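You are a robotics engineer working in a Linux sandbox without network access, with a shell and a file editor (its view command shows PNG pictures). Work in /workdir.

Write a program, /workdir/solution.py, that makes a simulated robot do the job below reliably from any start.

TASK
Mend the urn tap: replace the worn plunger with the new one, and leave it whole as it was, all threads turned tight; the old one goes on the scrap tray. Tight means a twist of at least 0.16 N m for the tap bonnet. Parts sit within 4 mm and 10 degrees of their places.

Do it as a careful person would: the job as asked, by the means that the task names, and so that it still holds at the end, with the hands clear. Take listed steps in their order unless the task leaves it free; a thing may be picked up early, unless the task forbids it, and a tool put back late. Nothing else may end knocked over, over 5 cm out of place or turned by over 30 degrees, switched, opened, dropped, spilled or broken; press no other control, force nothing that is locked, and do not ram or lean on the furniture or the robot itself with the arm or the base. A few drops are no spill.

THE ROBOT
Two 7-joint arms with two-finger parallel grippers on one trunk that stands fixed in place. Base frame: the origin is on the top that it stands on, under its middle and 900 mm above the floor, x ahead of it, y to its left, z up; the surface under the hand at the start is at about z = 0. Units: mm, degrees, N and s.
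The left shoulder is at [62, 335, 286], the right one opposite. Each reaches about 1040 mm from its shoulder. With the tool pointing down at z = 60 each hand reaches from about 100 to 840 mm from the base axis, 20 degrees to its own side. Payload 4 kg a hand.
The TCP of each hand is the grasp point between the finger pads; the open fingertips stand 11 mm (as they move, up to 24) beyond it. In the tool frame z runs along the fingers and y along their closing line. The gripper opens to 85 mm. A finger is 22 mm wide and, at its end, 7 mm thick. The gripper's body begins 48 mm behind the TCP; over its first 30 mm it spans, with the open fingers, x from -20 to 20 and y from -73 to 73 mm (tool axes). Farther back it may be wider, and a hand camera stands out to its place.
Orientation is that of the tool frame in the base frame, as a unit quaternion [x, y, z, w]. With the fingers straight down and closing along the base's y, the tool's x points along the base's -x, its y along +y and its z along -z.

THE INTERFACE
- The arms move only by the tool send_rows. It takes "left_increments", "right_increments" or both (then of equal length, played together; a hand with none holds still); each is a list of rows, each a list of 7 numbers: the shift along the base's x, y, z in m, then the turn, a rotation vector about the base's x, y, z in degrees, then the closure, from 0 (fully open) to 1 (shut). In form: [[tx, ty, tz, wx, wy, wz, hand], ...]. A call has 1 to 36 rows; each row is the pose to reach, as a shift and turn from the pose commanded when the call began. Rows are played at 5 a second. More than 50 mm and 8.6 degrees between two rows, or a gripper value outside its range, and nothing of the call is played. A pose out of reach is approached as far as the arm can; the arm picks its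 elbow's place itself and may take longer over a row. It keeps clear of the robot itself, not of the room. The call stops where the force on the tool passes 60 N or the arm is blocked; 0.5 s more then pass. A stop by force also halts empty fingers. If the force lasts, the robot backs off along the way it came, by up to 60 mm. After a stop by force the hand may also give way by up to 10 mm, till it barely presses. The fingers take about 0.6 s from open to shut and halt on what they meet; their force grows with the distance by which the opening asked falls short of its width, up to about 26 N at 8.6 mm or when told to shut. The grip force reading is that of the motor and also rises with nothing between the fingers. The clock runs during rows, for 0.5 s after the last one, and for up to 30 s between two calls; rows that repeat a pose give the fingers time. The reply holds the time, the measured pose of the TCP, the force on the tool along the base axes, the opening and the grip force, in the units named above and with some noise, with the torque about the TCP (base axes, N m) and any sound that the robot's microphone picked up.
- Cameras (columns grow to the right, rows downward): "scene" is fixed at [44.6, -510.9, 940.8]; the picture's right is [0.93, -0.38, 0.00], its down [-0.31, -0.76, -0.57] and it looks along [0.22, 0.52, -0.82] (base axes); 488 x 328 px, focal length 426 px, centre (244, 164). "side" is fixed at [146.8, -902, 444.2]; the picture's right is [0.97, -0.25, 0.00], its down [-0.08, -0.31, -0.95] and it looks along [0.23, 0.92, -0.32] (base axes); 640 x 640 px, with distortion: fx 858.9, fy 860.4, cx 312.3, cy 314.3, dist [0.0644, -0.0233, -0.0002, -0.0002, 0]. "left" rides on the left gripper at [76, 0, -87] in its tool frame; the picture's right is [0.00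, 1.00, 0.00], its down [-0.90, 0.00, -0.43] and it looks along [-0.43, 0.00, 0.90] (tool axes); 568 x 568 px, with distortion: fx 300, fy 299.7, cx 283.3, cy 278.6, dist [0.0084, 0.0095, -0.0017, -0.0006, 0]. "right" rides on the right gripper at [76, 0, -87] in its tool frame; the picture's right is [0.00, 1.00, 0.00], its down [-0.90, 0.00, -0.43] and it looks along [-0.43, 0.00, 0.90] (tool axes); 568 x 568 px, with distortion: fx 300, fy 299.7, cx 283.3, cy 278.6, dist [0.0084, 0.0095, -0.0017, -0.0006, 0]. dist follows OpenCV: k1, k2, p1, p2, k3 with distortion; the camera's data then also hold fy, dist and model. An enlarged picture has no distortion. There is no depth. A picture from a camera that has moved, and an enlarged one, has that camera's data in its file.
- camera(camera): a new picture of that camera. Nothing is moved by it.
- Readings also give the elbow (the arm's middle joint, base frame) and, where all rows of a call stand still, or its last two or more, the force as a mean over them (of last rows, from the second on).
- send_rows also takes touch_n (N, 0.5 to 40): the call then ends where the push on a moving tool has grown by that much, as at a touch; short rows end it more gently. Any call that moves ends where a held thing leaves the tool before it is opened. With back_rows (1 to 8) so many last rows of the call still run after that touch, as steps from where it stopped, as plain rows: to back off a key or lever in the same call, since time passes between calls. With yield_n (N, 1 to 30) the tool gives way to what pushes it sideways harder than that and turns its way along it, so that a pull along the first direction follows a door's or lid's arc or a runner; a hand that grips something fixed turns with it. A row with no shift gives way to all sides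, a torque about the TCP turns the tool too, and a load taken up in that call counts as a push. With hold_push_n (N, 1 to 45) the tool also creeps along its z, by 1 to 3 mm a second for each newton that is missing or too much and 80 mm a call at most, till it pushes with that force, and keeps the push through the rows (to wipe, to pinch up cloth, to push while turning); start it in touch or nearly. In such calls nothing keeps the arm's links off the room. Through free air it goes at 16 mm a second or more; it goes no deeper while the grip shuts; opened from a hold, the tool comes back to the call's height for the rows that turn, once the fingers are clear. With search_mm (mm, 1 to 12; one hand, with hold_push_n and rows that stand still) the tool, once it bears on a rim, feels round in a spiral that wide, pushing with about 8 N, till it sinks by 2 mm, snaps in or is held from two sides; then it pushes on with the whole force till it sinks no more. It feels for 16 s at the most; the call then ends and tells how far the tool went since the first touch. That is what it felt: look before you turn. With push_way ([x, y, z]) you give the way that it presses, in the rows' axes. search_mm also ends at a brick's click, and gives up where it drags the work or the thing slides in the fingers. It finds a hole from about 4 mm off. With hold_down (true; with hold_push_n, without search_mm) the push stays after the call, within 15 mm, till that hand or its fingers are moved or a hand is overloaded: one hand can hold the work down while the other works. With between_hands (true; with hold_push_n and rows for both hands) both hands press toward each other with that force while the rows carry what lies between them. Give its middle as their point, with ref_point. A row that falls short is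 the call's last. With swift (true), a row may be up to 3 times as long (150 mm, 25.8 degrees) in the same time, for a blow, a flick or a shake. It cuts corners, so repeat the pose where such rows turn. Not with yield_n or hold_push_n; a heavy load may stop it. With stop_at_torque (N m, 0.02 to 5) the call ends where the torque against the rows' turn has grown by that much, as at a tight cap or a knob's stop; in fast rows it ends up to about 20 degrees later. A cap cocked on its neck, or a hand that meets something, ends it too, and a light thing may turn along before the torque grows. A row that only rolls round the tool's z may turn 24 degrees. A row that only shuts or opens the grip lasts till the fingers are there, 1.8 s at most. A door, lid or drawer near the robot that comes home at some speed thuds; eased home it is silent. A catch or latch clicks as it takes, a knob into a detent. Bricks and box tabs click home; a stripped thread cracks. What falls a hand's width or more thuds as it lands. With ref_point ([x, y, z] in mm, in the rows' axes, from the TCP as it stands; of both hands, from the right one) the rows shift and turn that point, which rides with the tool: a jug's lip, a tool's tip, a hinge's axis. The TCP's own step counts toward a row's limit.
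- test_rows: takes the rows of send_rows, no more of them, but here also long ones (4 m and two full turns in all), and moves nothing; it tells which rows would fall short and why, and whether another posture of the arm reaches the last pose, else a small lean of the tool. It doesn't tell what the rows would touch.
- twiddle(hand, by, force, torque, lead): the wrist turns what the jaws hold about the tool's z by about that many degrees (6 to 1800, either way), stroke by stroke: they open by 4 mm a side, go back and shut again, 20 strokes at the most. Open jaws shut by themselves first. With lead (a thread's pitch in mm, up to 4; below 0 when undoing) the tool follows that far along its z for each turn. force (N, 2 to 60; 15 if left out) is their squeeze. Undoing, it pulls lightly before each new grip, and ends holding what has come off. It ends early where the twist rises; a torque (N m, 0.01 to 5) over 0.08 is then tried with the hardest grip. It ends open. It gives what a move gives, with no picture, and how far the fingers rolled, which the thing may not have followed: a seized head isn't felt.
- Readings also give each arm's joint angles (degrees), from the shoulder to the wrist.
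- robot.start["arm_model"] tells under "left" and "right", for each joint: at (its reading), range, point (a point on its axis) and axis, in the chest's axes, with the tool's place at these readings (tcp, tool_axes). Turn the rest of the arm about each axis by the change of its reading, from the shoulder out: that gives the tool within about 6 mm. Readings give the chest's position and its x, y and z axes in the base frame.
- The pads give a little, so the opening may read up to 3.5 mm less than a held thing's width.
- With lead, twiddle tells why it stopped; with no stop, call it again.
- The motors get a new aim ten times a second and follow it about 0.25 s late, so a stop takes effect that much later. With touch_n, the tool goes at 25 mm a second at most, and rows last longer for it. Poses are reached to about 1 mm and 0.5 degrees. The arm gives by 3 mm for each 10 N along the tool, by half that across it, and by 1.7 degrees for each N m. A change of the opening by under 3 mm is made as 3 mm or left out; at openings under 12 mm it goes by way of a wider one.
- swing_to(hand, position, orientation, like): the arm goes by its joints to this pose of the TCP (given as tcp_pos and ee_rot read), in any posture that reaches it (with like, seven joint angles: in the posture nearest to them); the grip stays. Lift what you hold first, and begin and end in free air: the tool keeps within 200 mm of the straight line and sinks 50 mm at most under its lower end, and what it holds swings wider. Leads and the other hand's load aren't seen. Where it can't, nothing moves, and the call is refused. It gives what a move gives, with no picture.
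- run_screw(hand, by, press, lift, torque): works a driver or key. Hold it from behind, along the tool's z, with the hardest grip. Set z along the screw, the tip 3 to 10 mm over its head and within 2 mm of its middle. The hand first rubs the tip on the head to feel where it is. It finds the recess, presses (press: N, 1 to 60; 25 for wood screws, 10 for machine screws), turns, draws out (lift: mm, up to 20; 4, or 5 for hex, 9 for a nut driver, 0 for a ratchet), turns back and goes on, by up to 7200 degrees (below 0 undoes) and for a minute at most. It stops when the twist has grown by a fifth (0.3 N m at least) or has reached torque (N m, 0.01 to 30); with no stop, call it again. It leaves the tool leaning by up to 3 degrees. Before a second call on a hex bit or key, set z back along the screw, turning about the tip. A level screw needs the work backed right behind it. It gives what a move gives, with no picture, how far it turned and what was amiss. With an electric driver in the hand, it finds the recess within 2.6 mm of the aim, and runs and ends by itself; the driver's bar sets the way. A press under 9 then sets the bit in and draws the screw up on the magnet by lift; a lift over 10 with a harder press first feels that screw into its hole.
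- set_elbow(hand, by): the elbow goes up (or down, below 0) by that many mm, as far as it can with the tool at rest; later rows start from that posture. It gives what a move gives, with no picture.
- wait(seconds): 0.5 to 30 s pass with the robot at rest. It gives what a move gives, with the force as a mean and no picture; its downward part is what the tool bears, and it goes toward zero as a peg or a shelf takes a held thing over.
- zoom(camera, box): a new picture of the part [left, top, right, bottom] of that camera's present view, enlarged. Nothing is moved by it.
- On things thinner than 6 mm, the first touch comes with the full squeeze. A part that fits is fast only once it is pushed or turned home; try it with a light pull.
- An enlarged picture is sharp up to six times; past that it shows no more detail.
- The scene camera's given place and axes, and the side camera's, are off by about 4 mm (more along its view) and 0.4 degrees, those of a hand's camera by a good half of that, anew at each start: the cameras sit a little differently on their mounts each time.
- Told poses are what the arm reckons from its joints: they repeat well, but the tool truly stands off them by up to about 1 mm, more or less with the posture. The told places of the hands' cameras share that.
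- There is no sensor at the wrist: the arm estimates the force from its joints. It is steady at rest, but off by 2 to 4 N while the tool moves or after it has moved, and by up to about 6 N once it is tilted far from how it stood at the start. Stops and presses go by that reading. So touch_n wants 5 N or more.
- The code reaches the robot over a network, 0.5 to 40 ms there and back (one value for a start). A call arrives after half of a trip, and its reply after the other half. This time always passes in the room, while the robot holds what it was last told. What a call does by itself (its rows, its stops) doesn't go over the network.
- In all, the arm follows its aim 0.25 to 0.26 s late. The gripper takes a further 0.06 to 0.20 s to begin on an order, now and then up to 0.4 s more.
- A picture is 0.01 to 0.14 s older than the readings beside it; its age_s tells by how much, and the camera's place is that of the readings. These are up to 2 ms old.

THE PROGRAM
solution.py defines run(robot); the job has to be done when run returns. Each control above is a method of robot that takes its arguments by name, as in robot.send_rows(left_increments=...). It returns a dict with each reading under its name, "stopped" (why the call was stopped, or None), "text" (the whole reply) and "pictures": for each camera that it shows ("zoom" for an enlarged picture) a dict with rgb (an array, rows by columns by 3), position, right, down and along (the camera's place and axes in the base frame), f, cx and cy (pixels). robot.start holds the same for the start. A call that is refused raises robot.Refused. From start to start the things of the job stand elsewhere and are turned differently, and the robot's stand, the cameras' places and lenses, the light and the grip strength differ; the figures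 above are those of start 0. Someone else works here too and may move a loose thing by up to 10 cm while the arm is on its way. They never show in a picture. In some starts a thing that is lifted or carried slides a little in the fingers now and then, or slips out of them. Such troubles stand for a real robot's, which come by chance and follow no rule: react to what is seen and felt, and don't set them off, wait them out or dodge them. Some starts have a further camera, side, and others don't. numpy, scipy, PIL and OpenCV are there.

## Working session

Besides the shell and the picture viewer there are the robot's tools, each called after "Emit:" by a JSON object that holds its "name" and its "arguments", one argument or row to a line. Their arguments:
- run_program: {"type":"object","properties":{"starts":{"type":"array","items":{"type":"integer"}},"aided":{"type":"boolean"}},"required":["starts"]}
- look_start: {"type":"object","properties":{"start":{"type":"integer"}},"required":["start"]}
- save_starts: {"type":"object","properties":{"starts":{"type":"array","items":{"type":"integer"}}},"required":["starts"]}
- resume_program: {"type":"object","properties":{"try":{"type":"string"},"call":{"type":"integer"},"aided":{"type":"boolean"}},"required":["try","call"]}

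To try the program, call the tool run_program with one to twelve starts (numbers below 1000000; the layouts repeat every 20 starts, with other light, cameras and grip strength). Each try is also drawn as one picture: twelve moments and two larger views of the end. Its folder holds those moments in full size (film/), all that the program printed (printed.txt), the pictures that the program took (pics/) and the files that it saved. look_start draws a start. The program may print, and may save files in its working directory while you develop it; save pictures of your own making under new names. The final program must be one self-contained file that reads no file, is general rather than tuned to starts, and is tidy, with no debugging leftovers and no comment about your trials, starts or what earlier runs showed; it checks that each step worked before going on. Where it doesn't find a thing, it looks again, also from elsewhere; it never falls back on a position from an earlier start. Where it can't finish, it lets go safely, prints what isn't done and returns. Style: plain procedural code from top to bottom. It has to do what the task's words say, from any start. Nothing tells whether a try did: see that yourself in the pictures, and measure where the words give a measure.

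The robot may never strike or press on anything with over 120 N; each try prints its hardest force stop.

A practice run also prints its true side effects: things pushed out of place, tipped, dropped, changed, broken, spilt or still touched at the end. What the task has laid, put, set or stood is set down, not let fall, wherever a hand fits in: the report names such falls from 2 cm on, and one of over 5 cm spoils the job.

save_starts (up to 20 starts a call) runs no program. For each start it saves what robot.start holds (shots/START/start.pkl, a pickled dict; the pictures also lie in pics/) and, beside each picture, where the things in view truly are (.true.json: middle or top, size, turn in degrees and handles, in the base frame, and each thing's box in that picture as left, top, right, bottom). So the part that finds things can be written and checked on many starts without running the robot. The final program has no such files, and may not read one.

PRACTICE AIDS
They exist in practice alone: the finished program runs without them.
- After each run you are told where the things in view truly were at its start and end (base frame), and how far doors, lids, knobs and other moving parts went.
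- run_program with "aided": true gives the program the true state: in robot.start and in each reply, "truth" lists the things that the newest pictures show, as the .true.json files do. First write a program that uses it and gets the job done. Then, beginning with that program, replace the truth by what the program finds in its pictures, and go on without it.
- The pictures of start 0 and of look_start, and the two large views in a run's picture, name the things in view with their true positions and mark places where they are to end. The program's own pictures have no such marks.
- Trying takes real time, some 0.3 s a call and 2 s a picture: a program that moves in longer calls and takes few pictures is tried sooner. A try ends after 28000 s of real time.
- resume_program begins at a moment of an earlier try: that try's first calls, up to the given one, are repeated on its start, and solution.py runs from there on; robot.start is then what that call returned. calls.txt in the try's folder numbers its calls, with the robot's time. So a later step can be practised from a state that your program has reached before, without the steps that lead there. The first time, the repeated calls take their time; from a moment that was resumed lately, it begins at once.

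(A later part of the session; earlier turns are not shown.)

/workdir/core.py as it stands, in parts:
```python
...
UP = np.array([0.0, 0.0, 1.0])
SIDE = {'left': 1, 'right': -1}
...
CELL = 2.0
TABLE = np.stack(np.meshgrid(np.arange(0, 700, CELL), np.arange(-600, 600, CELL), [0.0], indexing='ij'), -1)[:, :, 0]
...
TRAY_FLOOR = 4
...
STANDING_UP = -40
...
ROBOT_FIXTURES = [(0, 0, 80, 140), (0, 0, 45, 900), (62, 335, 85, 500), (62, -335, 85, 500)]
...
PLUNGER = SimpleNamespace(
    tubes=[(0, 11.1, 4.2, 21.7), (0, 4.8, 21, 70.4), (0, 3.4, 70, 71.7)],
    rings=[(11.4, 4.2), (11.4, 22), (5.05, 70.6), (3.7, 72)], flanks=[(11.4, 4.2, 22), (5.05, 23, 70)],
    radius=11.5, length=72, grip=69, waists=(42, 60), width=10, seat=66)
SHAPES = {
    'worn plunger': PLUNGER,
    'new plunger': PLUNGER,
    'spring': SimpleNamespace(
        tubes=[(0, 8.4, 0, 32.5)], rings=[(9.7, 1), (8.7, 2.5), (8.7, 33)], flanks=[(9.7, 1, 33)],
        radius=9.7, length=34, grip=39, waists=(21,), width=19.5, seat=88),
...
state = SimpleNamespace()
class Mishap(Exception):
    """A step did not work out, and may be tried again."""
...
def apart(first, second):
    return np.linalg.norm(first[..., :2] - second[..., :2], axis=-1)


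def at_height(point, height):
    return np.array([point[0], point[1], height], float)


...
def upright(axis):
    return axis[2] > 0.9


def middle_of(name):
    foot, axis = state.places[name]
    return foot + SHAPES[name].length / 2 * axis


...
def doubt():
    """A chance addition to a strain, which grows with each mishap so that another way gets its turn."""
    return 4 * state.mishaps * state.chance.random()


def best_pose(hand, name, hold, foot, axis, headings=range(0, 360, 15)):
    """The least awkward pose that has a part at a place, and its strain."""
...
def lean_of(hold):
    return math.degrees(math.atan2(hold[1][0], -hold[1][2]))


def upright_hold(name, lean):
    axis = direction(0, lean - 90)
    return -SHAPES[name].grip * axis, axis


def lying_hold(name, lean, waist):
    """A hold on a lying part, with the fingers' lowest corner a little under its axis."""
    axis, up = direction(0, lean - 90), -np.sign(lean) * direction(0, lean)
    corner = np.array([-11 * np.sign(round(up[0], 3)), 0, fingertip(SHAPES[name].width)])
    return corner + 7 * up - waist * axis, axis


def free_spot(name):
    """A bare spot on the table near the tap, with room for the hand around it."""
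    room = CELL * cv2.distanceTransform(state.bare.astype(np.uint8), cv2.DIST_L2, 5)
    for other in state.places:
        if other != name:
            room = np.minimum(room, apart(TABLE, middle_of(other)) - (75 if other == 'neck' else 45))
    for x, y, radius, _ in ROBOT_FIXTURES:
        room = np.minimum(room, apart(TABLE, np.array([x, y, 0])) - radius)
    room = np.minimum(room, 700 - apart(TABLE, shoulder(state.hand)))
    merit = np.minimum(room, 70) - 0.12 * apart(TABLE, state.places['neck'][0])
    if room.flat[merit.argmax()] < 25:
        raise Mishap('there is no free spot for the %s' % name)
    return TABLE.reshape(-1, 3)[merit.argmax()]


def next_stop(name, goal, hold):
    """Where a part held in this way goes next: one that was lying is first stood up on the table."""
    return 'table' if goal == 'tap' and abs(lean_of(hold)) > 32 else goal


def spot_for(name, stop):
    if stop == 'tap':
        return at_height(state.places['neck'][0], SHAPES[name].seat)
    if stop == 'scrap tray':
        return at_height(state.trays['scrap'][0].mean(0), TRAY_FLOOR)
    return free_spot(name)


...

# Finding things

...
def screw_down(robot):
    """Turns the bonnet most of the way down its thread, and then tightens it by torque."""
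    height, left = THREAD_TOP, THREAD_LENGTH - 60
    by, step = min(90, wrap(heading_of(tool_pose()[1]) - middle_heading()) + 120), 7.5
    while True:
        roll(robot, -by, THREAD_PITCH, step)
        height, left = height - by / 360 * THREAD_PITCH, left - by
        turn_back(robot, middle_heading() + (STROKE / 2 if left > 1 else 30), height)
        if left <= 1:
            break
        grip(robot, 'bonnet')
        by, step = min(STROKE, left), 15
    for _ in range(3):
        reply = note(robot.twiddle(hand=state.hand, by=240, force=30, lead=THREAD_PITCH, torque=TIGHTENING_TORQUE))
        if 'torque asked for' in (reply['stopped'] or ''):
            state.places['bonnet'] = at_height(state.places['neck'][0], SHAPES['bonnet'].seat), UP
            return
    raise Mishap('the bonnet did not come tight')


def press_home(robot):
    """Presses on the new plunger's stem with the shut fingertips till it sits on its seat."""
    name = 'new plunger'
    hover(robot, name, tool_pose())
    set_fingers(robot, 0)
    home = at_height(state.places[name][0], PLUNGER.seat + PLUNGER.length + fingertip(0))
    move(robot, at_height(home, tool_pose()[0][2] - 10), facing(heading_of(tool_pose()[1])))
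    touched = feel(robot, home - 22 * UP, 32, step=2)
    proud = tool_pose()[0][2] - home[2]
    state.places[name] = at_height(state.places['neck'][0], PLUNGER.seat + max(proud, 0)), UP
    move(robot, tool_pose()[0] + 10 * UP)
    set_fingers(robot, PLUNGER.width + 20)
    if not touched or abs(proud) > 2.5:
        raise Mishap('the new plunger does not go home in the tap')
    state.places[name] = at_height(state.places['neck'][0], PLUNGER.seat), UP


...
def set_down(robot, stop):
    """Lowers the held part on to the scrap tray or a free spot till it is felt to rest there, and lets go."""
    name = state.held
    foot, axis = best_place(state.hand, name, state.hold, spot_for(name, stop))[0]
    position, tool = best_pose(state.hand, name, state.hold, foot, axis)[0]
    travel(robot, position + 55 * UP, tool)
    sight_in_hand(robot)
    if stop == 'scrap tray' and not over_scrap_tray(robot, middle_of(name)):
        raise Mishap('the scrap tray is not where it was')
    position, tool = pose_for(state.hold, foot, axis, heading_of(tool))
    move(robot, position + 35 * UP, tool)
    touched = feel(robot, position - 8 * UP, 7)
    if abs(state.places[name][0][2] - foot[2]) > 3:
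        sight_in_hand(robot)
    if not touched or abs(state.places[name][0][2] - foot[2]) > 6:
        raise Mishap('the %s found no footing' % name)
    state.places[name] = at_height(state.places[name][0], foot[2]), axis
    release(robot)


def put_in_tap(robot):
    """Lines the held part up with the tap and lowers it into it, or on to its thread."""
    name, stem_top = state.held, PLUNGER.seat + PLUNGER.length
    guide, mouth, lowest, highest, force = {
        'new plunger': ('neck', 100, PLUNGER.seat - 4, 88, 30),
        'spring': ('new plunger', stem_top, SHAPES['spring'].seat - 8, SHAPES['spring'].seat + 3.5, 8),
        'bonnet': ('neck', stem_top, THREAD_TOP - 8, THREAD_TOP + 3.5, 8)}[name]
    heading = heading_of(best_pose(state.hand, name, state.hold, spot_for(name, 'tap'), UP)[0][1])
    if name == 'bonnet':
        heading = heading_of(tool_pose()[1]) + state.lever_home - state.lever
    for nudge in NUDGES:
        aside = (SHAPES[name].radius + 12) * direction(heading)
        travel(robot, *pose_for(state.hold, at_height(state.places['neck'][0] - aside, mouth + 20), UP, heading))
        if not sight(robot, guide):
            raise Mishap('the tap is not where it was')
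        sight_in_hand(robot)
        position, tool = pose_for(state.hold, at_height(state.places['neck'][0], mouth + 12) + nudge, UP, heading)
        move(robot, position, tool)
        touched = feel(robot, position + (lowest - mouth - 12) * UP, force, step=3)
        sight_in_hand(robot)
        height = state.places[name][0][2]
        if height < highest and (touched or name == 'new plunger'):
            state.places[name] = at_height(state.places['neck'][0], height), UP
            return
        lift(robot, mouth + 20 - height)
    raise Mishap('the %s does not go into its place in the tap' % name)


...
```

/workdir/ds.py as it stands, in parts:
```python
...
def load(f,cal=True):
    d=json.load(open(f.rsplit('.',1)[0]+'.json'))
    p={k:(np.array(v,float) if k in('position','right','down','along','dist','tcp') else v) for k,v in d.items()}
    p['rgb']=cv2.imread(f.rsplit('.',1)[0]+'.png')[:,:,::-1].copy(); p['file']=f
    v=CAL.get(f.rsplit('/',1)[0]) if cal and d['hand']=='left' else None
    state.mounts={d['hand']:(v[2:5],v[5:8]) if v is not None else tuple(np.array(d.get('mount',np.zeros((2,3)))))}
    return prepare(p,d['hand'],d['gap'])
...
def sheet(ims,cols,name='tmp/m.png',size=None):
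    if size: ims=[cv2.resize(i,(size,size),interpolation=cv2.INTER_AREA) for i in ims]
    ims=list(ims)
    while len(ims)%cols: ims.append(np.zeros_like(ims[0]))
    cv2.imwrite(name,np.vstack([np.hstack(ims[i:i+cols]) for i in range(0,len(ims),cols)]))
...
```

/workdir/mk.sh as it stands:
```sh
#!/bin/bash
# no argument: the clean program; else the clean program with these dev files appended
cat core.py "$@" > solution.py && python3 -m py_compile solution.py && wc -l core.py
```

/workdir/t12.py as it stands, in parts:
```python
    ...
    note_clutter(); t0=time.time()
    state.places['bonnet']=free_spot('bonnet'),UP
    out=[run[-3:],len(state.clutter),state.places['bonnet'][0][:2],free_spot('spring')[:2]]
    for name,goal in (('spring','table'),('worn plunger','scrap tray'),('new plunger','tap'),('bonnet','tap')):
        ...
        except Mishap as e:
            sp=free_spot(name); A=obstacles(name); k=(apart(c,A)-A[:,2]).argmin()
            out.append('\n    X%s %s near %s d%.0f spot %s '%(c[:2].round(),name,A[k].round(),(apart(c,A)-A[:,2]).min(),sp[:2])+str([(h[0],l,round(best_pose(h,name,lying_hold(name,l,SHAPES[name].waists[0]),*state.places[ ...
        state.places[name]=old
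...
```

```bash
cd /workdir && python3 - <<'EOF'
s=open('core.py').read()
a=s.index('def free_spot('); b=s.index('def next_stop(')
s=s[:a]+'''def free_spots(name):
    """Bare spots on the table near the tap, with room for the hand around them; the best comes first."""
    room = CELL * cv2.distanceTransform(state.bare.astype(np.uint8), cv2.DIST_L2, 5)
    for other in state.places.keys() - {name}:
        room = np.minimum(room, apart(TABLE, middle_of(other)) - (75 if other == 'neck' else 45))
    for x, y, radius, _ in ROBOT_FIXTURES:
        room = np.minimum(room, apart(TABLE, np.array([x, y, 0])) - radius)
    merit = np.where(room > 35, np.minimum(room, 70) - 0.12 * apart(TABLE, state.places['neck'][0]), -np.inf)
    spots = []
    while len(spots) < 6 and merit.max() > -np.inf:
        spots.append(TABLE.reshape(-1, 3)[merit.argmax()])
        merit[apart(TABLE, spots[-1]) < 70] = -np.inf
    if not spots:
        raise Mishap('there is no free spot for the %s' % name)
    return spots


'''+s[b:]
a=s.index('def spot_for('); b=s.index('# Finding things')
s=s[:a]+'''def seat_of(name):
    return at_height(state.places['neck'][0], SHAPES[name].seat)


def spots_for(name, stop):
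    if stop == 'table':
        return free_spots(name)
    return [seat_of(name) if stop == 'tap' else at_height(state.trays['scrap'][0].mean(0), TRAY_FLOOR)]


def best_place(hand, name, hold, spots):
    """The best place on one of the spots, and its strain: upright if the hold allows, else lying ready to be stood up."""
    shape, options = SHAPES[name], []
    later = lying_hold(name, STANDING_UP, shape.waists[0])
    for rank, spot in enumerate(spots):
        if abs(lean_of(hold)) < 65:
            options.append(((spot, UP), 2 * rank + best_pose(hand, name, hold, spot, UP)[1]))
            continue
        for way in map(direction, range(0, 360, 20)):
            place = spot + shape.radius * UP - shape.length / 2 * way, way
            cost = 2 * rank + best_pose(hand, name, hold, *place)[1]
            if cost < 100 and spot[2] == 0:
                cost += 15 + min(best_pose(other, name, later, *place)[1] for other in SIDE)
            options.append((place, cost))
    return min(options, key=lambda option: option[1])


def choose_grip(name, goal):
    """The hand and the hold that suit both where a part is and where it is to go."""
    if upright(state.places[name][1]):
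        holds = [(upright_hold(name, lean), abs(lean) / 6) for lean in (0, -12, 12, -24, 24)]
    else:
        holds = [(lying_hold(name, lean, waist), waist / 20)
                 for lean in (STANDING_UP, -90, 90) for waist in SHAPES[name].waists]
    best, spots = (min(100 + 12 * state.mishaps, 160), None, None), spots_for(name, next_stop(name, goal, holds[0][0]))
    for hand in SIDE:
        for hold, cost in holds:
            cost += best_pose(hand, name, hold, *state.places[name])[1] + (hand != state.hand) + doubt()
            if cost < best[0]:
                best = min(best, (cost + best_place(hand, name, hold, spots)[1], hand, hold), key=lambda option: option[0])
    if best[1] is None:
        raise Mishap('no hand can get at the %s' % name)
    return best[1:]


'''+s[b:]
s=s.replace("best_place(state.hand, name, state.hold, spot_for(name, stop))[0]","best_place(state.hand, name, state.hold, spots_for(name, stop))[0]")
s=s.replace("spot_for(name, 'tap')","seat_of(name)")
s=s.replace("at_height(state.places['neck'][0], SHAPES['bonnet'].seat), UP","seat_of('bonnet'), UP")
s=s.replace("    state.places[name] = at_height(state.places['neck'][0], PLUNGER.seat), UP","    state.places[name] = seat_of(name), UP")
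open('core.py','w').write(s)
t=open('t12.py').read()
t=t.replace("free_spot('bonnet')","free_spots('bonnet')[0]").replace("free_spot('spring')","free_spots('spring')[0]").replace("sp=free_spot(name)","sp=free_spots(name)").replace("sp[:2])+","len(sp))+")
open('t12.py','w').write(t)
EOF
grep -n "spot_for\|free_spot(" core.py; python3 t12.py | cut -c1-200; ./mk.sh dev.py; cp core.py tmp/core_v4.py
```

```text
140 62 [370. -30.] [154.  68.] l0 l0 l0 l0 | lying l-90 l90 l90 l-90 l-90 l-90 8.5s
142 147 [308. -52.] [132.  94.] r0 l0 l0 l0 | lying l-40 
    X[275. -71.] new plunger near [308. -52.  21.   1.] d17 spot 6 [('l', -90, 112, 21), ('l', 90, 216, 22), ('r', -90, 114, 23), ('r', 90, 113, 20)] 
    X[ 28. -91.] bonnet near [  0.   0.  80. 140.] d15 spot 6 [('l', -90, 267, 18), ('l', 90, 266, 18), ('r', -90, 266, 18), ('r', 90, 267, 17)] 
    X[255. -76.] spring near [221. -79.  12.  19.] d22 spot 6 [('l', -90, 111, 23), ('l', 90, 214, 22), ('r', -90, 113, 23), ('r', 90, 111, 20)] l-90 l90 10.4s
145 185 [296.  94.] [284. -36.] l0 l0 r0 r0 | lying 
    X[24. 92.] spring near [  0.   0.  80. 140.] d15 spot 6 [('l', -90, 258, 19), ('l', 90, 259, 22), ('r', -90, 259, 24), ('r', 90, 259, 25)] l-90 l90 l-90 
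    X[ 85. -66.] new plunger near [  0.   0.  80. 140.] d28 spot 6 [('l', -90, 148, 20), ('l', 90, 151, 22), ('r', -90, 151, 23), ('r', 90, 148, 25)] l90 10.8s
148 193 [ 158. -122.] [ 362. -124.] l0 l0 r0 l0 | lying r90 r-40 l-90 l90 l-40 r90 10.7s
151 210 [368. 244.] [348. -16.] l0 l0 r0 r0 | lying l90 l90 r-40 
    X[312. 259.] spring near [368. 244.  21.   1.] d37 spot 6 [('l', -90, 115, 22), ('l', 90, 115, 18), ('r', -90, 216, 18), ('r', 90, 113, 20)] r-90 r90 12.5s
154 255 [270.   8.] [148. -34.] l0 l0 r0 l0 | lying 
    X[ 86. 180.] spring near [113. 145.  12.  19.] d33 spot 6 [('l', -90, 362, 21), ('l', 90, 147, 23), ('r', -90, 148, 85), ('r', 90, 139, 21)] r90 
    X[ 72. 206.] bonnet near [ 62. 335.  85. 500.] d44 spot 6 [('l', -90, 256, 54), ('l', 90, 258, 52), ('r', -90, 144, 52), ('r', 90, 143, 54)] 
    X[ 49. 173.] spring near [103. 133.  12.  19.] d55 spot 6 [('l', -90, 363, 21), ('l', 90, 150, 23), ('r', -90, 149, 85), ('r', 90, 143, 21)] 
    X[213.   0.] new plunger near [270.   8.  21.   1.] d37 spot 6 [('l', -90, 215, 21), ('l', 90, 112, 23), ('r', -90, 112, 56), ('r', 90, 113, 21)] r-90 12.3s
155 155 [142. -58.] [354.  72.] l0 r-12 l0 l0 | lying r90 l90 l90 
    X[160. -46.] spring near [142. -58.  21.   1.] d1 spot 6 [('l', -90, 116, 18), ('l', 90, 149, 21), ('r', -90, 116, 20), ('r', 90, 147, 18)] l90 r90 13.3s
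159 65 [186. 166.] [310. -64.] l0 r0 l0 r0 | lying r90 
    X[ 74. -39.] new plunger near [  0.   0.  80. 140.] d3 spot 6 [('l', -90, 263, 16), ('l', 90, 366, 16), ('r', -90, 366, 16), ('r', 90, 263, 16)] l90 l90 r-90 l-90 10.6s
1163 core.py
```

Emit:
{"name": "run_program", "arguments": {
  "starts": [110,113],
  "aided": true
}}

```text
start 110: the program ran to its end; ended at 434 s after 275 calls; force stops 0; side effects: none; picture: runs/024_start110/film.png
truly, at the start (base frame, mm): urn tap body middle [205.0, 79.0, 50.0], turned -19.0 degrees; new plunger middle [236.0, 223.0, 40.0], turned -81.0 degrees; tap bonnet middle [200.0, 65.0, 135.0], turned -19.0 degrees; scrap tray middle [264.0, -175.0, 15.0], turned -162.0 degrees; urn tap leaflet middle [486.0, 209.0, 133.0], turned -104.0 degrees; spares tray middle [233.0, 242.0, 9.0], turned -81.0 degrees; chopping board middle [550.0, -270.0, 7.0], turned 90.0 degrees
truly, at the end (base frame, mm): urn tap body middle [204.0, 79.0, 50.0], turned -19.0 degrees; new plunger middle [200.0, 65.0, 102.0], turned -81.0 degrees; tap spring middle [199.0, 65.0, 105.0], turned 111.0 degrees; tap bonnet middle [200.0, 65.0, 135.0], turned -17.0 degrees; worn plunger middle [261.0, -180.0, 40.0], turned -34.0 degrees; scrap tray middle [264.0, -175.0, 15.0], turned -162.0 degrees; tea towel middle [449.0, -630.0, 3.0], its own corners [[561.0, -721.0, 1.0], [562.0, -714.0, 3.0], [553.0, -716.0, 5.0], [551.0, -719.0, 6.0]], 26% lying open

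start 113: the program ran to its end; ended at 427 s after 274 calls; force stops 0; side effects: none; picture: runs/024_start113/film.png
truly, at the start (base frame, mm): urn tap body middle [296.0, 64.0, 50.0], turned -90.0 degrees; new plunger middle [269.0, 247.0, 40.0], turned -97.0 degrees; tap bonnet middle [281.0, 64.0, 135.0], turned -90.0 degrees; scrap tray middle [255.0, -161.0, 15.0], turned -115.0 degrees; urn tap leaflet middle [592.0, 245.0, 133.0], turned -101.0 degrees; spares tray middle [272.0, 267.0, 9.0], turned -97.0 degrees
truly, at the end (base frame, mm): urn tap body middle [295.0, 64.0, 50.0], turned -90.0 degrees; new plunger middle [280.0, 64.0, 102.0], turned -112.0 degrees; tap bonnet middle [280.0, 64.0, 135.0], turned -90.0 degrees; worn plunger middle [251.0, -165.0, 40.0], turned -105.0 degrees; scrap tray middle [255.0, -161.0, 15.0], turned -115.0 degrees
```

```bash
cd /workdir; sed -i "s/^_wrap('refine'.*$//" dev.py; ./mk.sh dev.py dev_slip.py
```

```text
1163 core.py
```

Emit:
{"name": "run_program", "arguments": {
  "starts": [120,121,122,123,124,125],
  "aided": true
}}

```text
start 120: the program ran to its end; ended at 537 s after 352 calls; force stops 0; side effects: none; picture: runs/025_start120/film.png
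truly, at the start (base frame, mm): urn tap body middle [239.0, -68.0, 50.0], turned -77.0 degrees; new plunger middle [267.0, 158.0, 40.0], turned -91.0 degrees; tap bonnet middle [225.0, -71.0, 135.0], turned -77.0 degrees; scrap tray middle [281.0, -260.0, 15.0], turned 36.0 degrees; chopping board middle [650.0, -320.0, 7.0], turned 90.0 degrees; spares tray middle [267.0, 178.0, 9.0], turned -91.0 degrees; urn tap leaflet middle [662.0, 120.0, 133.0], turned -85.0 degrees; tea towel middle [549.0, -680.0, 3.0], its own corners [[661.0, -770.0, 1.0], [662.0, -764.0, 3.0], [654.0, -765.0, 5.0], [651.0, -768.0, 6.0]], 26% lying open
truly, at the end (base frame, mm): urn tap body middle [239.0, -68.0, 50.0], turned -77.0 degrees; new plunger middle [224.0, -71.0, 102.0], turned -120.0 degrees; tap spring middle [226.0, -71.0, 105.0], turned -143.0 degrees; tap bonnet middle [224.0, -71.0, 135.0], turned -77.0 degrees; worn plunger middle [281.0, -264.0, 40.0], turned -76.0 degrees; scrap tray middle [281.0, -260.0, 15.0], turned 36.0 degrees
truly, parts that move: label drawer slides from 0 (shut) to 240 (open) mm: 0 at the start, 0 to 0 on the way, 0 at the end; scoop drawer slides from 0 (shut) to 240 (open) mm: 0 at the start, 0 to 0 on the way, 0 at the end
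Trying again: the bonnet is no longer in the fingers
Trying again: the spring is no longer in the fingers

start 121: the program ran to its end; ended at 520 s after 318 calls; force stops 0; side effects: none; picture: runs/025_start121/film.png
truly, at the start (base frame, mm): urn tap body middle [299.0, 75.0, 50.0], turned -51.0 degrees; new plunger middle [336.0, 312.0, 40.0], turned -71.0 degrees; tap bonnet middle [287.0, 66.0, 135.0], turned -51.0 degrees; scrap tray middle [205.0, -153.0, 15.0], turned 4.0 degrees; urn tap leaflet middle [603.0, 302.0, 133.0], turned -84.0 degrees; spares tray middle [330.0, 331.0, 9.0], turned -71.0 degrees; chopping board middle [650.0, -220.0, 7.0], turned 90.0 degrees
truly, at the end (base frame, mm): urn tap body middle [298.0, 75.0, 50.0], turned -51.0 degrees; new plunger middle [336.0, 312.0, 40.0], turned -71.0 degrees; tap spring middle [287.0, 66.0, 105.0], turned -51.0 degrees; tap bonnet middle [136.0, 149.0, 45.0], turned -90.0 degrees; worn plunger middle [287.0, 66.0, 102.0], turned -51.0 degrees; scrap tray middle [205.0, -153.0, 15.0], turned 4.0 degrees
Trying again: the bonnet is no longer in the fingers
Trying again: the spring is not where it was
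Trying again: the spring is not where it was
Trying again: the hand does not reach there
Trying again: the hand does not reach there
Trying again: the hand does not reach there
Trying again: the hand does not reach there
Trying again: the hand does not reach there
Trying again: the hand does not reach there
Trying again: the hand does not reach there
Trying again: the hand does not reach there
Trying again: the hand does not reach there
Trying again: the hand does not reach there
Trying again: the hand does not reach there
Trying again: the hand does not reach there
Stopped, as the spring could not be brought to the table. Not done: spring to the table, worn plunger to the scrap tray, new plunger to the tap, spring to the tap, bonnet to the tap.

start 122: the program ran to its end; ended at 669 s after 454 calls; force stops 0; side effects: none; picture: runs/025_start122/film.png
truly, at the start (base frame, mm): urn tap body middle [172.0, -57.0, 50.0], turned -88.0 degrees; new plunger middle [269.0, 114.0, 40.0], turned -70.0 degrees; tap bonnet middle [157.0, -57.0, 135.0], turned -88.0 degrees; scrap tray middle [278.0, -263.0, 15.0], turned -76.0 degrees; urn tap leaflet middle [586.0, 77.0, 133.0], turned -106.0 degrees; spares tray middle [262.0, 133.0, 9.0], turned -70.0 degrees
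truly, at the end (base frame, mm): urn tap body middle [172.0, -57.0, 50.0], turned -88.0 degrees; new plunger middle [407.0, 186.0, 36.0], turned 29.0 degrees; tap spring middle [312.0, -67.0, 17.0], turned -72.0 degrees; tap bonnet middle [133.0, 90.0, 45.0], turned -98.0 degrees; worn plunger middle [279.0, -266.0, 40.0], turned -88.0 degrees; scrap tray middle [278.0, -263.0, 15.0], turned -76.0 degrees
Trying again: the new plunger is no longer in the fingers
Trying again: no hand can get at the new plunger
Trying again: the tap is not where it was
Trying again: the tap is not where it was
Trying again: the tap is not where it was
Trying again: the tap is not where it was
Trying again: the tap is not where it was
Trying again: the tap is not where it was
Trying again: the tap is not where it was
Trying again: the tap is not where it was
Trying again: the tap is not where it was
Trying again: the tap is not where it was
Stopped, as the new plunger could not be brought to the tap. Not done: new plunger to the tap, spring to the tap, bonnet to the tap.

start 123: the program ran to its end; ended at 767 s after 480 calls; force stops 0; side effects: none; picture: runs/025_start123/film.png
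truly, at the start (base frame, mm): urn tap body middle [332.0, 26.0, 50.0], turned -27.0 degrees; new plunger middle [303.0, 257.0, 40.0], turned -65.0 degrees; tap bonnet middle [326.0, 13.0, 135.0], turned -27.0 degrees; scrap tray middle [223.0, -196.0, 15.0], turned 78.0 degrees; spares tray middle [294.0, 275.0, 9.0], turned -65.0 degrees; urn tap leaflet middle [626.0, 151.0, 133.0], turned -89.0 degrees; chopping board middle [650.0, -270.0, 7.0], turned 90.0 degrees
truly, at the end (base frame, mm): urn tap body middle [332.0, 26.0, 50.0], turned -27.0 degrees; new plunger middle [303.0, 257.0, 40.0], turned -65.0 degrees; tap spring middle [461.0, -48.0, 17.0], turned 180.0 degrees; tap bonnet middle [378.0, -135.0, 45.0], turned 121.0 degrees; worn plunger middle [220.0, -198.0, 40.0], turned -65.0 degrees; scrap tray middle [223.0, -196.0, 15.0], turned 78.0 degrees
Trying again: the bonnet is no longer in the fingers
Trying again: the spring found no footing
Trying again: the spring found no footing
Trying again: the spring found no footing
Trying again: the spring found no footing
Trying again: the worn plunger is no longer in the fingers
Trying again: the hand does not reach there
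Trying again: the hand does not reach there
Trying again: the hand does not reach there
Trying again: the hand does not reach there
Trying again: the hand does not reach there
Trying again: the hand does not reach there
Trying again: the hand does not reach there
Trying again: the hand does not reach there
Trying again: the hand does not reach there
Trying again: the hand does not reach there
Trying again: the hand does not reach there
Trying again: the hand does not reach there
Trying again: the hand does not reach there
Stopped, as the worn plunger could not be brought to the scrap tray. Not done: worn plunger to the scrap tray, new plunger to the tap, spring to the tap, bonnet to the tap.

start 124: the program ran to its end; ended at 743 s after 469 calls; force stops 0; side effects: none; picture: runs/025_start124/film.png
truly, at the start (base frame, mm): urn tap body middle [381.0, -81.0, 50.0], turned -134.0 degrees; new plunger middle [274.0, 161.0, 40.0], turned -88.0 degrees; tap bonnet middle [371.0, -71.0, 135.0], turned -134.0 degrees; scrap tray middle [311.0, -298.0, 15.0], turned -78.0 degrees; urn tap leaflet middle [622.0, 112.0, 133.0], turned -96.0 degrees; spares tray middle [273.0, 181.0, 9.0], turned -88.0 degrees; chopping board middle [650.0, -370.0, 7.0], turned 90.0 degrees
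truly, at the end (base frame, mm): urn tap body middle [381.0, -81.0, 50.0], turned -134.0 degrees; new plunger middle [370.0, -71.0, 102.0], turned -103.0 degrees; tap bonnet middle [370.0, -71.0, 135.0], turned -133.0 degrees; worn plunger middle [309.0, -300.0, 40.0], turned -163.0 degrees; scrap tray middle [311.0, -298.0, 15.0], turned -78.0 degrees
truly, parts that move: label drawer slides from 0 (shut) to 240 (open) mm: 0 at the start, 0 to 0 on the way, 0 at the end; scoop drawer slides from 0 (shut) to 240 (open) mm: 0 at the start, 0 to 0 on the way, 0 at the end
Trying again: the spring is no longer in the fingers
Trying again: the bonnet is no longer in the fingers

start 125: the program ran to its end; ended at 1015 s after 615 calls; force stops 0; side effects: none; picture: runs/025_start125/film.png
truly, at the start (base frame, mm): urn tap body middle [156.0, 67.0, 50.0], turned -68.0 degrees; new plunger middle [244.0, 219.0, 40.0], turned -98.0 degrees; tap bonnet middle [142.0, 61.0, 135.0], turned -68.0 degrees; scrap tray middle [255.0, -182.0, 15.0], turned 95.0 degrees; urn tap leaflet middle [496.0, 171.0, 133.0], turned -102.0 degrees; spares tray middle [247.0, 239.0, 9.0], turned -98.0 degrees
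truly, at the end (base frame, mm): urn tap body middle [156.0, 67.0, 50.0], turned -68.0 degrees; new plunger middle [67.0, -31.0, 9.0], turned -168.0 degrees; tap spring middle [296.0, 96.0, 17.0], turned -83.0 degrees; tap bonnet middle [239.0, -49.0, 45.0], turned 147.0 degrees; worn plunger middle [253.0, -189.0, 40.0], turned -68.0 degrees; scrap tray middle [256.0, -187.0, 15.0], turned 93.0 degrees; tea towel middle [499.0, -680.0, 3.0], its own corners [[611.0, -771.0, 1.0], [612.0, -764.0, 3.0], [603.0, -766.0, 5.0], [601.0, -769.0, 6.0]], 26% lying open
Trying again: the bonnet is no longer in the fingers
Trying again: the new plunger is no longer in the fingers
Trying again: no hand can get at the new plunger
Trying again: the hand does not reach there
Trying again: the hand does not reach there
Trying again: the hand does not reach there
Trying again: the hand does not reach there
Trying again: the hand does not reach there
Trying again: the hand does not reach there
Trying again: the hand does not reach there
Trying again: the hand does not reach there
Trying again: the hand does not reach there
Trying again: the hand does not reach there
Trying again: the hand does not reach there
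Trying again: the hand does not reach there
Stopped, as the new plunger could not be brought to the tap. Not done: new plunger to the tap, spring to the tap, bonnet to the tap.
```

```bash
cd /workdir; echo 121; grep -v "PRINT\|survey\|  hold" runs/025_start121/log.txt | cut -c1-200 | sed -n '/SLIP/,+36p'; echo 122;  grep -v "PRINT\|survey\|  hold" runs/025_start122/log.txt | cut -c1-200 | sed -n '/SLIP/,+30p'
```

```text
121
 97 170.8 SLIP bonnet
 98 175.0 !! MISHAP the bonnet is no longer in the fingers
112 201.2 FOUND bonnet [141.28  23.98   0.  ] [0. 0. 1.] true-est [-0.3 -1.   0. ] tilt 0 yaw -30.0
123 221.6   fit p023 neck [201.92  20.67   0.01] axis [-0. -0.] share 0.59 scan 0.69 
123 221.6 choose bonnet left hold [10.4   0.   48.91] -12
126 227.4 lever 1049.0 true-est [-0.3 -1.   0. ] tilt 0 yaw -30.0
130 231.7   fit p025 bonnet [140.66  23.6   -0.05] axis [-0.06  0.06] share 0.93 scan 0.80 true-est [ 0.3 -0.6  0. ] tilt 0 yaw -30.0
132 236.2   feel 9 False tcp [141.24  23.47  50.11] miss [ 0.58 -0.13  0.11] F [-0.6  1.1 -0.4] 
135 240.2 picked bonnet left hold [10.38 -0.   49.33] gap 42.1 gripN 25.7 F [-0.5  0.3 -1.4] j [ 45.  34. -31. 120.  13.  40. -54.]
140 247.7   fit p026 bonnet [137.68 149.13  56.01] axis [0.06 0.  ] share 0.91 scan 0.80 true-est [ 0.4  0.1 -0. ] tilt 0 yaw -91.0
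142 251.2    stop send_rows [135.9, 149.9, 50.0] F [-0.8, -1.1, -0.7] g 42.1 stopped in row 11 (left hand): the force on the tool changed by as much as was asked; the commanded pose now lies on the ro
142 251.2   feel 7 True tcp [135.3 150.3  50.3] miss [-0.47 -0.05  8.31] F [-0.8 -1.1 -0.7] [135.51 149.96   0.31]
146 254.4   fit p027 bonnet [135.28 149.44  -0.09] axis [0.06 0.06] share 0.93 scan 0.79 true-est [ 0.7 -0.4  0.1] tilt 0 yaw -90.0
146 254.4 BROUGHT bonnet table
146 254.4 choose spring left hold [-0. -0. 39.] 0
151 260.0   fit p028 neck [210.36  23.95   0.  ] axis [0. 0.] share 0.05 scan 0.04 
151 260.0 !! MISHAP the spring is not where it was
165 280.9 FOUND spring [286.92  67.17  88.  ] [0. 0. 1.] true-est [ 0.1 -1.2  0. ] tilt 0 yaw -51.0
176 294.7   fit p035 neck [197.8 116.1   0. ] axis [0. 0.] share 0.62 scan 0.68 
176 294.7 choose spring right hold [-0. -0. 39.] 0
182 307.6   fit p036 neck [190.11 123.59  -0.01] axis [-0. -0.] share 0.05 scan 0.07 
182 307.6 !! MISHAP the spring is not where it was
193 325.2 !! MISHAP the hand does not reach there
204 342.6 !! MISHAP the hand does not reach there
215 360.0 !! MISHAP the hand does not reach there
226 378.0 !! MISHAP the hand does not reach there
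237 393.9 !! MISHAP the hand does not reach there
248 411.9 !! MISHAP the hand does not reach there
259 428.0 !! MISHAP the hand does not reach there
270 446.0 !! MISHAP the hand does not reach there
281 463.4 !! MISHAP the hand does not reach there
292 479.2 !! MISHAP the hand does not reach there
303 495.3 !! MISHAP the hand does not reach there
314 513.5 !! MISHAP the hand does not reach there
316 519.6 END {'urn tap body': ([298.0, 75.0, 50.0], -51.0, 0), 'new plunger': ([336.0, 312.0, 40.0], -71.0, 0), 'tap bonnet': ([136.0, 149.0, 45.0], -90.0, 0), 'tap spring': ([287.0, 66.0, 105.0], -5
122
161 240.5 SLIP new plunger
162 244.8 !! MISHAP the new plunger is no longer in the fingers
176 266.5 FOUND new plunger [201.45  46.23  10.96] [0.36 0.93 0.13] true-est [-2.2  0.4 -0.5] tilt 84 yaw -19.0
187 283.3   fit p033 neck [241.82  47.84   0.  ] axis [0. 0.] share 0.37 scan 0.79 
187 283.3 !! MISHAP no hand can get at the new plunger
201 302.5 FOUND new plunger [201.43  46.18  11.42] [0.36 0.93 0.11] true-est [-2.2  0.4 -0.5] tilt 84 yaw -19.0
212 320.2   fit p040 neck [296.46  92.36  -0.01] axis [-0.  0.] share 0.40 scan 0.90 
212 320.2 choose new plunger left hold [42.    0.   17.35] -90
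218 333.0    stop send_rows [214.8, 83.2, 36.1] F [-1.6, -0.7, 4.1] g 22.8 stopped in row 11 (left hand): the force on the tool changed by as much as was asked; the commanded pose now lies on the row'
218 333.0   feel 9 True tcp [215.61  83.12  36.44] miss [ 0.93 -0.19  3.03] F [-1.6 -0.7  4.1] 
221 336.6 picked new plunger left hold [41.42  0.   22.59] gap 9.5 gripN 30.4 F [-1.1 -0.4  0.2] j [ 32.  35. -43. 129.  46.  39.   1.]
226 344.1   fit p042 new plunger [419.34 144.94  64.49] axis [-9.97 56.44] share 0.62 scan 0.45 true-est [ 0.  -0.4  1.5] tilt 90 yaw 10.0
228 347.8    stop send_rows [410.3, 185.1, 33.8] F [-1.6, 0.4, 1.2] g 9.5 stopped in row 11 (left hand): the force on the tool changed by as much as was asked; the commanded pose now lies on the row's
228 347.8   feel 7 True tcp [410.82 185.13  33.66] miss [-0.27  0.17  6.39] F [-1.6  0.4  1.2] [417.56 144.58  10.  ]
232 351.4 choose new plunger left hold [21.36  0.   52.02] -40
239 363.8   feel 9 False tcp [408.67 197.83  28.14] miss [ 0.42 -0.02 -0.44] F [-0.6  2.8  2.7] 
242 367.4 picked new plunger left hold [21.27 -0.   52.47] gap 9.5 gripN 31.3 F [-1.6  2.   2.1] j [-58.  70. -58. 129.  25.  11.  76.]
248 379.9   fit p045 new plunger [413.15 177.16  55.09] axis [-0.97  5.04] share 0.59 scan 0.48 true-est [-0.2  0.7 -0.1] tilt 7 yaw -151.0
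250 383.5    stop send_rows [406.9, 194.8, 56.7] F [-1.7, 0.6, 3.2] g 9.5 stopped in row 11 (left hand): the force on the tool changed by as much as was asked; the commanded pose now lies on the row's
250 383.5   feel 7 True tcp [407.58 194.16  57.07] miss [-0.48  0.    8.65] F [-1.7  0.6  3.2] [411.68 180.04   0.65]
254 386.8   fit p046 new plunger [410.78 186.64   0.51] axis [ 0. -0.] share 0.87 scan 0.66 true-est [ 0.2  0.4 -0.5] tilt 0 yaw -150.0
254 386.8 choose new plunger left hold [28.06  0.   63.03] -24
259 391.7   fit p047 new plunger [411.02 186.23   0.39] axis [0. 0.] share 0.72 scan 0.77 true-est [-0.   0.8 -0.4] tilt 0 yaw -150.0
261 394.7   feel 9 False tcp [410.92 185.67  69.27] miss [-0.1  -0.56  0.27] F [0.6 1.4 2.9] 
264 398.2 picked new plunger left hold [27.64 -0.   63.62] gap 9.5 gripN 31.2 F [0.2 1.8 0.4] j [  2.  32.  -1. 117. -35.  42. -50.]
270 407.9   fit p048 neck [288.52  98.67  -0.02] axis [-0.  0.] share 0.20 scan 0.17 
270 407.9 !! MISHAP the tap is not where it was
285 429.5   fit p052 neck [297.04  92.49  -0.  ] axis [-0.  0.] share 0.42 scan 0.90 
289 433.6   fit p053 neck [301.81  84.38   0.03] axis [ 0. -0.] share 0.27 scan 0.42 
289 433.6 !! MISHAP the tap is not where it was
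304 455.1   fit p057 neck [296.73  91.6   -0.01] axis [-0.  0.] share 0.43 scan 0.90 
```

```bash
cd /workdir && echo 123; grep -v "PRINT\|survey" runs/025_start123/log.txt | cut -c1-190 | sed -n '/choose spring/,+48p'; echo 125;  grep -v "PRINT\|survey\|  hold\|  fit" runs/025_start125/log.txt | cut -c1-200 | sed -n '/SLIP new/,+16p'
```

```text
123
163 281.8 choose spring left hold [-0. -0. 39.] 0
168 289.2   fit p029 neck [326.04  11.6    0.06] axis [0. 0.] share 0.95 scan 0.65 
170 292.5   feel 9 False tcp [326.02  11.75 126.4 ] miss [-0.02  0.14 -0.6 ] F [ 0.4 -0.8  2.8] 
173 296.7 picked spring left hold [ 0.08  0.   39.5 ] gap 19.5 gripN 33.0 F [ 0.8 -0.3  0.1] j [ 23.  28. -38. 104.  21.  55. -25.]
178 301.7   fit p030 spring [417.31 133.55  71.05] axis [-0.11 -0.06] share 0.74 scan 0.49 true-est [ -0.2   1.4 -16.1] tilt 0 yaw -27.0
178 301.7   hold [ 0.5   0.65 23.56] 0.3
180 304.6    stop send_rows [417.9, 134.3, 39.4] F [0.0, 0.9, 1.4] g 19.5 stopped in row 7 (left hand): the force on the tool changed by as much as was asked; the commanded pose now lies on 
180 304.6   feel 7 True tcp [418.28 133.65  39.61] miss [ 0.26 -1.27 24.06] F [0.  0.9 1.4] [418.23 132.86  16.05]
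182 305.6   fit p031 spring [418.41 132.87  19.45] axis [ 0.   -0.11] share 0.71 scan 0.35 true-est [ -0.4   2.2 -19.4] tilt 0 yaw -27.0
182 305.6   hold [ 0.87  0.74 20.16] 0.2
182 305.6 !! MISHAP the spring found no footing
197 330.0   fit p035 neck [325.74  11.7   -0.03] axis [-0.  0.] share 0.66 scan 0.74 
201 335.9   fit p036 spring [413.5  136.12  66.52] axis [-0.29 -0.  ] share 0.72 scan 0.40 true-est [  0.5   2.9 -25.5] tilt 0 yaw -60.0
201 335.9   hold [1.41 1.35 8.39] 0.1
203 338.1    stop send_rows [414.6, 138.5, 34.3] F [0.3, -0.2, 1.2] g 18.9 stopped in row 5 (left hand): the force on the tool changed by as much as was asked; the commanded pose now lies on
203 338.1   feel 7 True tcp [414.96 138.14  34.31] miss [ 0.47  0.21 33.93] F [ 0.3 -0.2  1.2] [414.51 136.22  25.92]
205 339.1   fit p037 spring [414.55 136.18  31.59] axis [-0.34  0.11] share 0.86 scan 0.44 true-est [  0.5   2.8 -31.6] tilt 0 yaw -60.0
205 339.1   hold [1.29 1.43 2.92] -0.1
205 339.1 !! MISHAP the spring found no footing
220 364.2   fit p041 neck [325.71  11.63  -0.02] axis [-0.  0.] share 0.66 scan 0.75 
224 370.0   fit p042 spring [412.63 136.06  55.42] axis [ 0.06 -0.06] share 0.92 scan 0.52 true-est [  0.4   3.  -32.4] tilt 0 yaw -60.0
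224 370.0   hold [1.21 2.01 2.42] -0.0
226 372.0    stop send_rows [415.3, 138.6, 34.3] F [0.0, 0.7, 1.4] g 18.9 stopped in row 3 (left hand): the force on the tool changed by as much as was asked; the commanded pose now lies on 
226 372.0   feel 7 True tcp [415.68 138.21  34.53] miss [ 0.53  0.16 40.12] F [0.  0.7 1.4] [414.53 136.16  32.12]
228 373.0   fit p043 spring [414.46 136.05  31.14] axis [-0.17  0.06] share 0.92 scan 0.51 true-est [  0.5   3.  -31.1] tilt 0 yaw -60.0
228 373.0   hold [0.92 1.88 3.38] -0.2
228 373.0 !! MISHAP the spring found no footing
243 397.6   fit p047 neck [325.8   11.84  -0.03] axis [-0.  0.] share 0.65 scan 0.73 
247 403.2   fit p048 spring [412.3  138.3   38.53] axis [ 0.17 -0.23] share 0.69 scan 0.54 true-est [  0.7   2.7 -12.5] tilt 1 yaw -60.0
247 403.2   hold [ 1.1   1.86 20.31] 0.0
249 406.1    stop send_rows [412.7, 139.9, 32.5] F [0.2, -1.2, 2.2] g 18.9 stopped in row 8 (left hand): the force on the tool changed by as much as was asked; the commanded pose now lies on
249 406.1   feel 7 True tcp [413.16 139.7   32.73] miss [-0.06 -0.28 20.44] F [ 0.2 -1.2  2.2] [412.   137.69  12.44]
251 407.1   fit p049 spring [412.28 137.77  11.11] axis [-0.57  0.34] share 0.67 scan 0.38 true-est [  0.8   3.2 -11.1] tilt 0 yaw -60.0
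251 407.1   hold [ 1.32  1.65 21.58] -0.3
251 407.1 !! MISHAP the spring found no footing
266 430.7   fit p053 neck [325.74  11.48  -0.02] axis [-0.  0.] share 0.66 scan 0.75 
271 440.2   fit p054 spring [457.85 -48.39  54.7 ] axis [ 1.15 -0.06] share 0.70 scan 0.35 true-est [ 2.1 -0.6 -3.7] tilt 1 yaw 180.0
271 440.2   hold [ 2.44  1.11 21.32] -1.3
273 443.6    stop send_rows [459.2, -48.5, 25.2] F [0.6, -1.2, 2.0] g 18.9 stopped in row 10 (left hand): the force on the tool changed by as much as was asked; the commanded pose now lies o
273 443.6   feel 7 True tcp [460.23 -49.27  25.41] miss [ 0.27  0.09 12.05] F [ 0.6 -1.2  2. ] [458.35 -47.93   4.05]
275 444.6   fit p055 spring [458.8  -47.9    2.89] axis [-1.09 -0.11] share 0.84 scan 0.39 true-est [ 2.3 -0.1 -2.9] tilt 2 yaw 180.0
275 444.6   hold [ 2.19  1.15 22.33] -0.4
279 447.7   fit p056 spring [462.25 -49.22   0.21] axis [ 0.06 -0.  ] share 0.97 scan 0.76 true-est [-1.3  1.2 -0.2] tilt 0 yaw 180.0
279 447.7 BROUGHT spring table
279 447.7 choose worn plunger left hold [-0. -0. 69.] 0
284 455.8   fit p057 worn plunger [326.08  11.7   66.13] axis [ 0.   -0.06] share 0.73 scan 0.74 true-est [-0.1  1.3 -0.1] tilt 0 yaw -27.0
286 458.8   feel 9 False tcp [326.14  12.1  135.21] miss [0.06 0.4  0.21] F [ 0.6 -1.5  1. ] 
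289 462.9 picked worn plunger left hold [-0.34  0.   69.31] gap 9.6 gripN 32.9 F [-0.1 -1.6 -2. ] j [ 18.  30. -46. 103.  25.  58. -29.]
291 465.6 SLIP worn plunger
125
235 392.1 SLIP new plunger
236 395.8 !! MISHAP the new plunger is no longer in the fingers
250 418.6 FOUND new plunger [56.25 -0.74 17.92] [ 0.33 -0.94 -0.11] true-est [-1.2  3.5 -5. ] tilt 97 yaw -168.0
261 434.0 !! MISHAP no hand can get at the new plunger
290 481.6 !! MISHAP the hand does not reach there
319 531.0 !! MISHAP the hand does not reach there
348 579.9 !! MISHAP the hand does not reach there
377 627.6 !! MISHAP the hand does not reach there
406 675.9 !! MISHAP the hand does not reach there
435 722.8 !! MISHAP the hand does not reach there
464 769.4 !! MISHAP the hand does not reach there
493 819.0 !! MISHAP the hand does not reach there
522 866.8 !! MISHAP the hand does not reach there
551 913.5 !! MISHAP the hand does not reach there
580 961.0 !! MISHAP the hand does not reach there
609 1008.4 !! MISHAP the hand does not reach there
611 1015.3 END {'urn tap body': ([156.0, 67.0, 50.0], -68.0, 0), 'new plunger': ([67.0, -31.0, 9.0], -168.0, 97), 'tap bonnet': ([239.0, -49.0, 45.0], 147.0, 0), 'tap spring': ([296.0, 96.0, 17.0], -8
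```

```bash
cd /workdir && python3 - <<'EOF'
from ds import *
r='runs/025_start123/'
sheet([cv2.imread(r+f) for f in ('o030.jpg','o031.jpg','o036.jpg')]+[cv2.imread(f) for f in sorted(glob.glob('runs/024_start113/o0*.jpg')) if json.load(open(f.replace('/o0','/p0').replace('.jpg','.json')))['held']=='spring'][:3],3,size=440)
EOF
grep -h "spring \[" runs/02[145]*/log.txt | grep "  fit" | awk '{print}' | sed 's/.*share/share/' | sort | awk '{print}' | head -0
```

```text
(no output)
```

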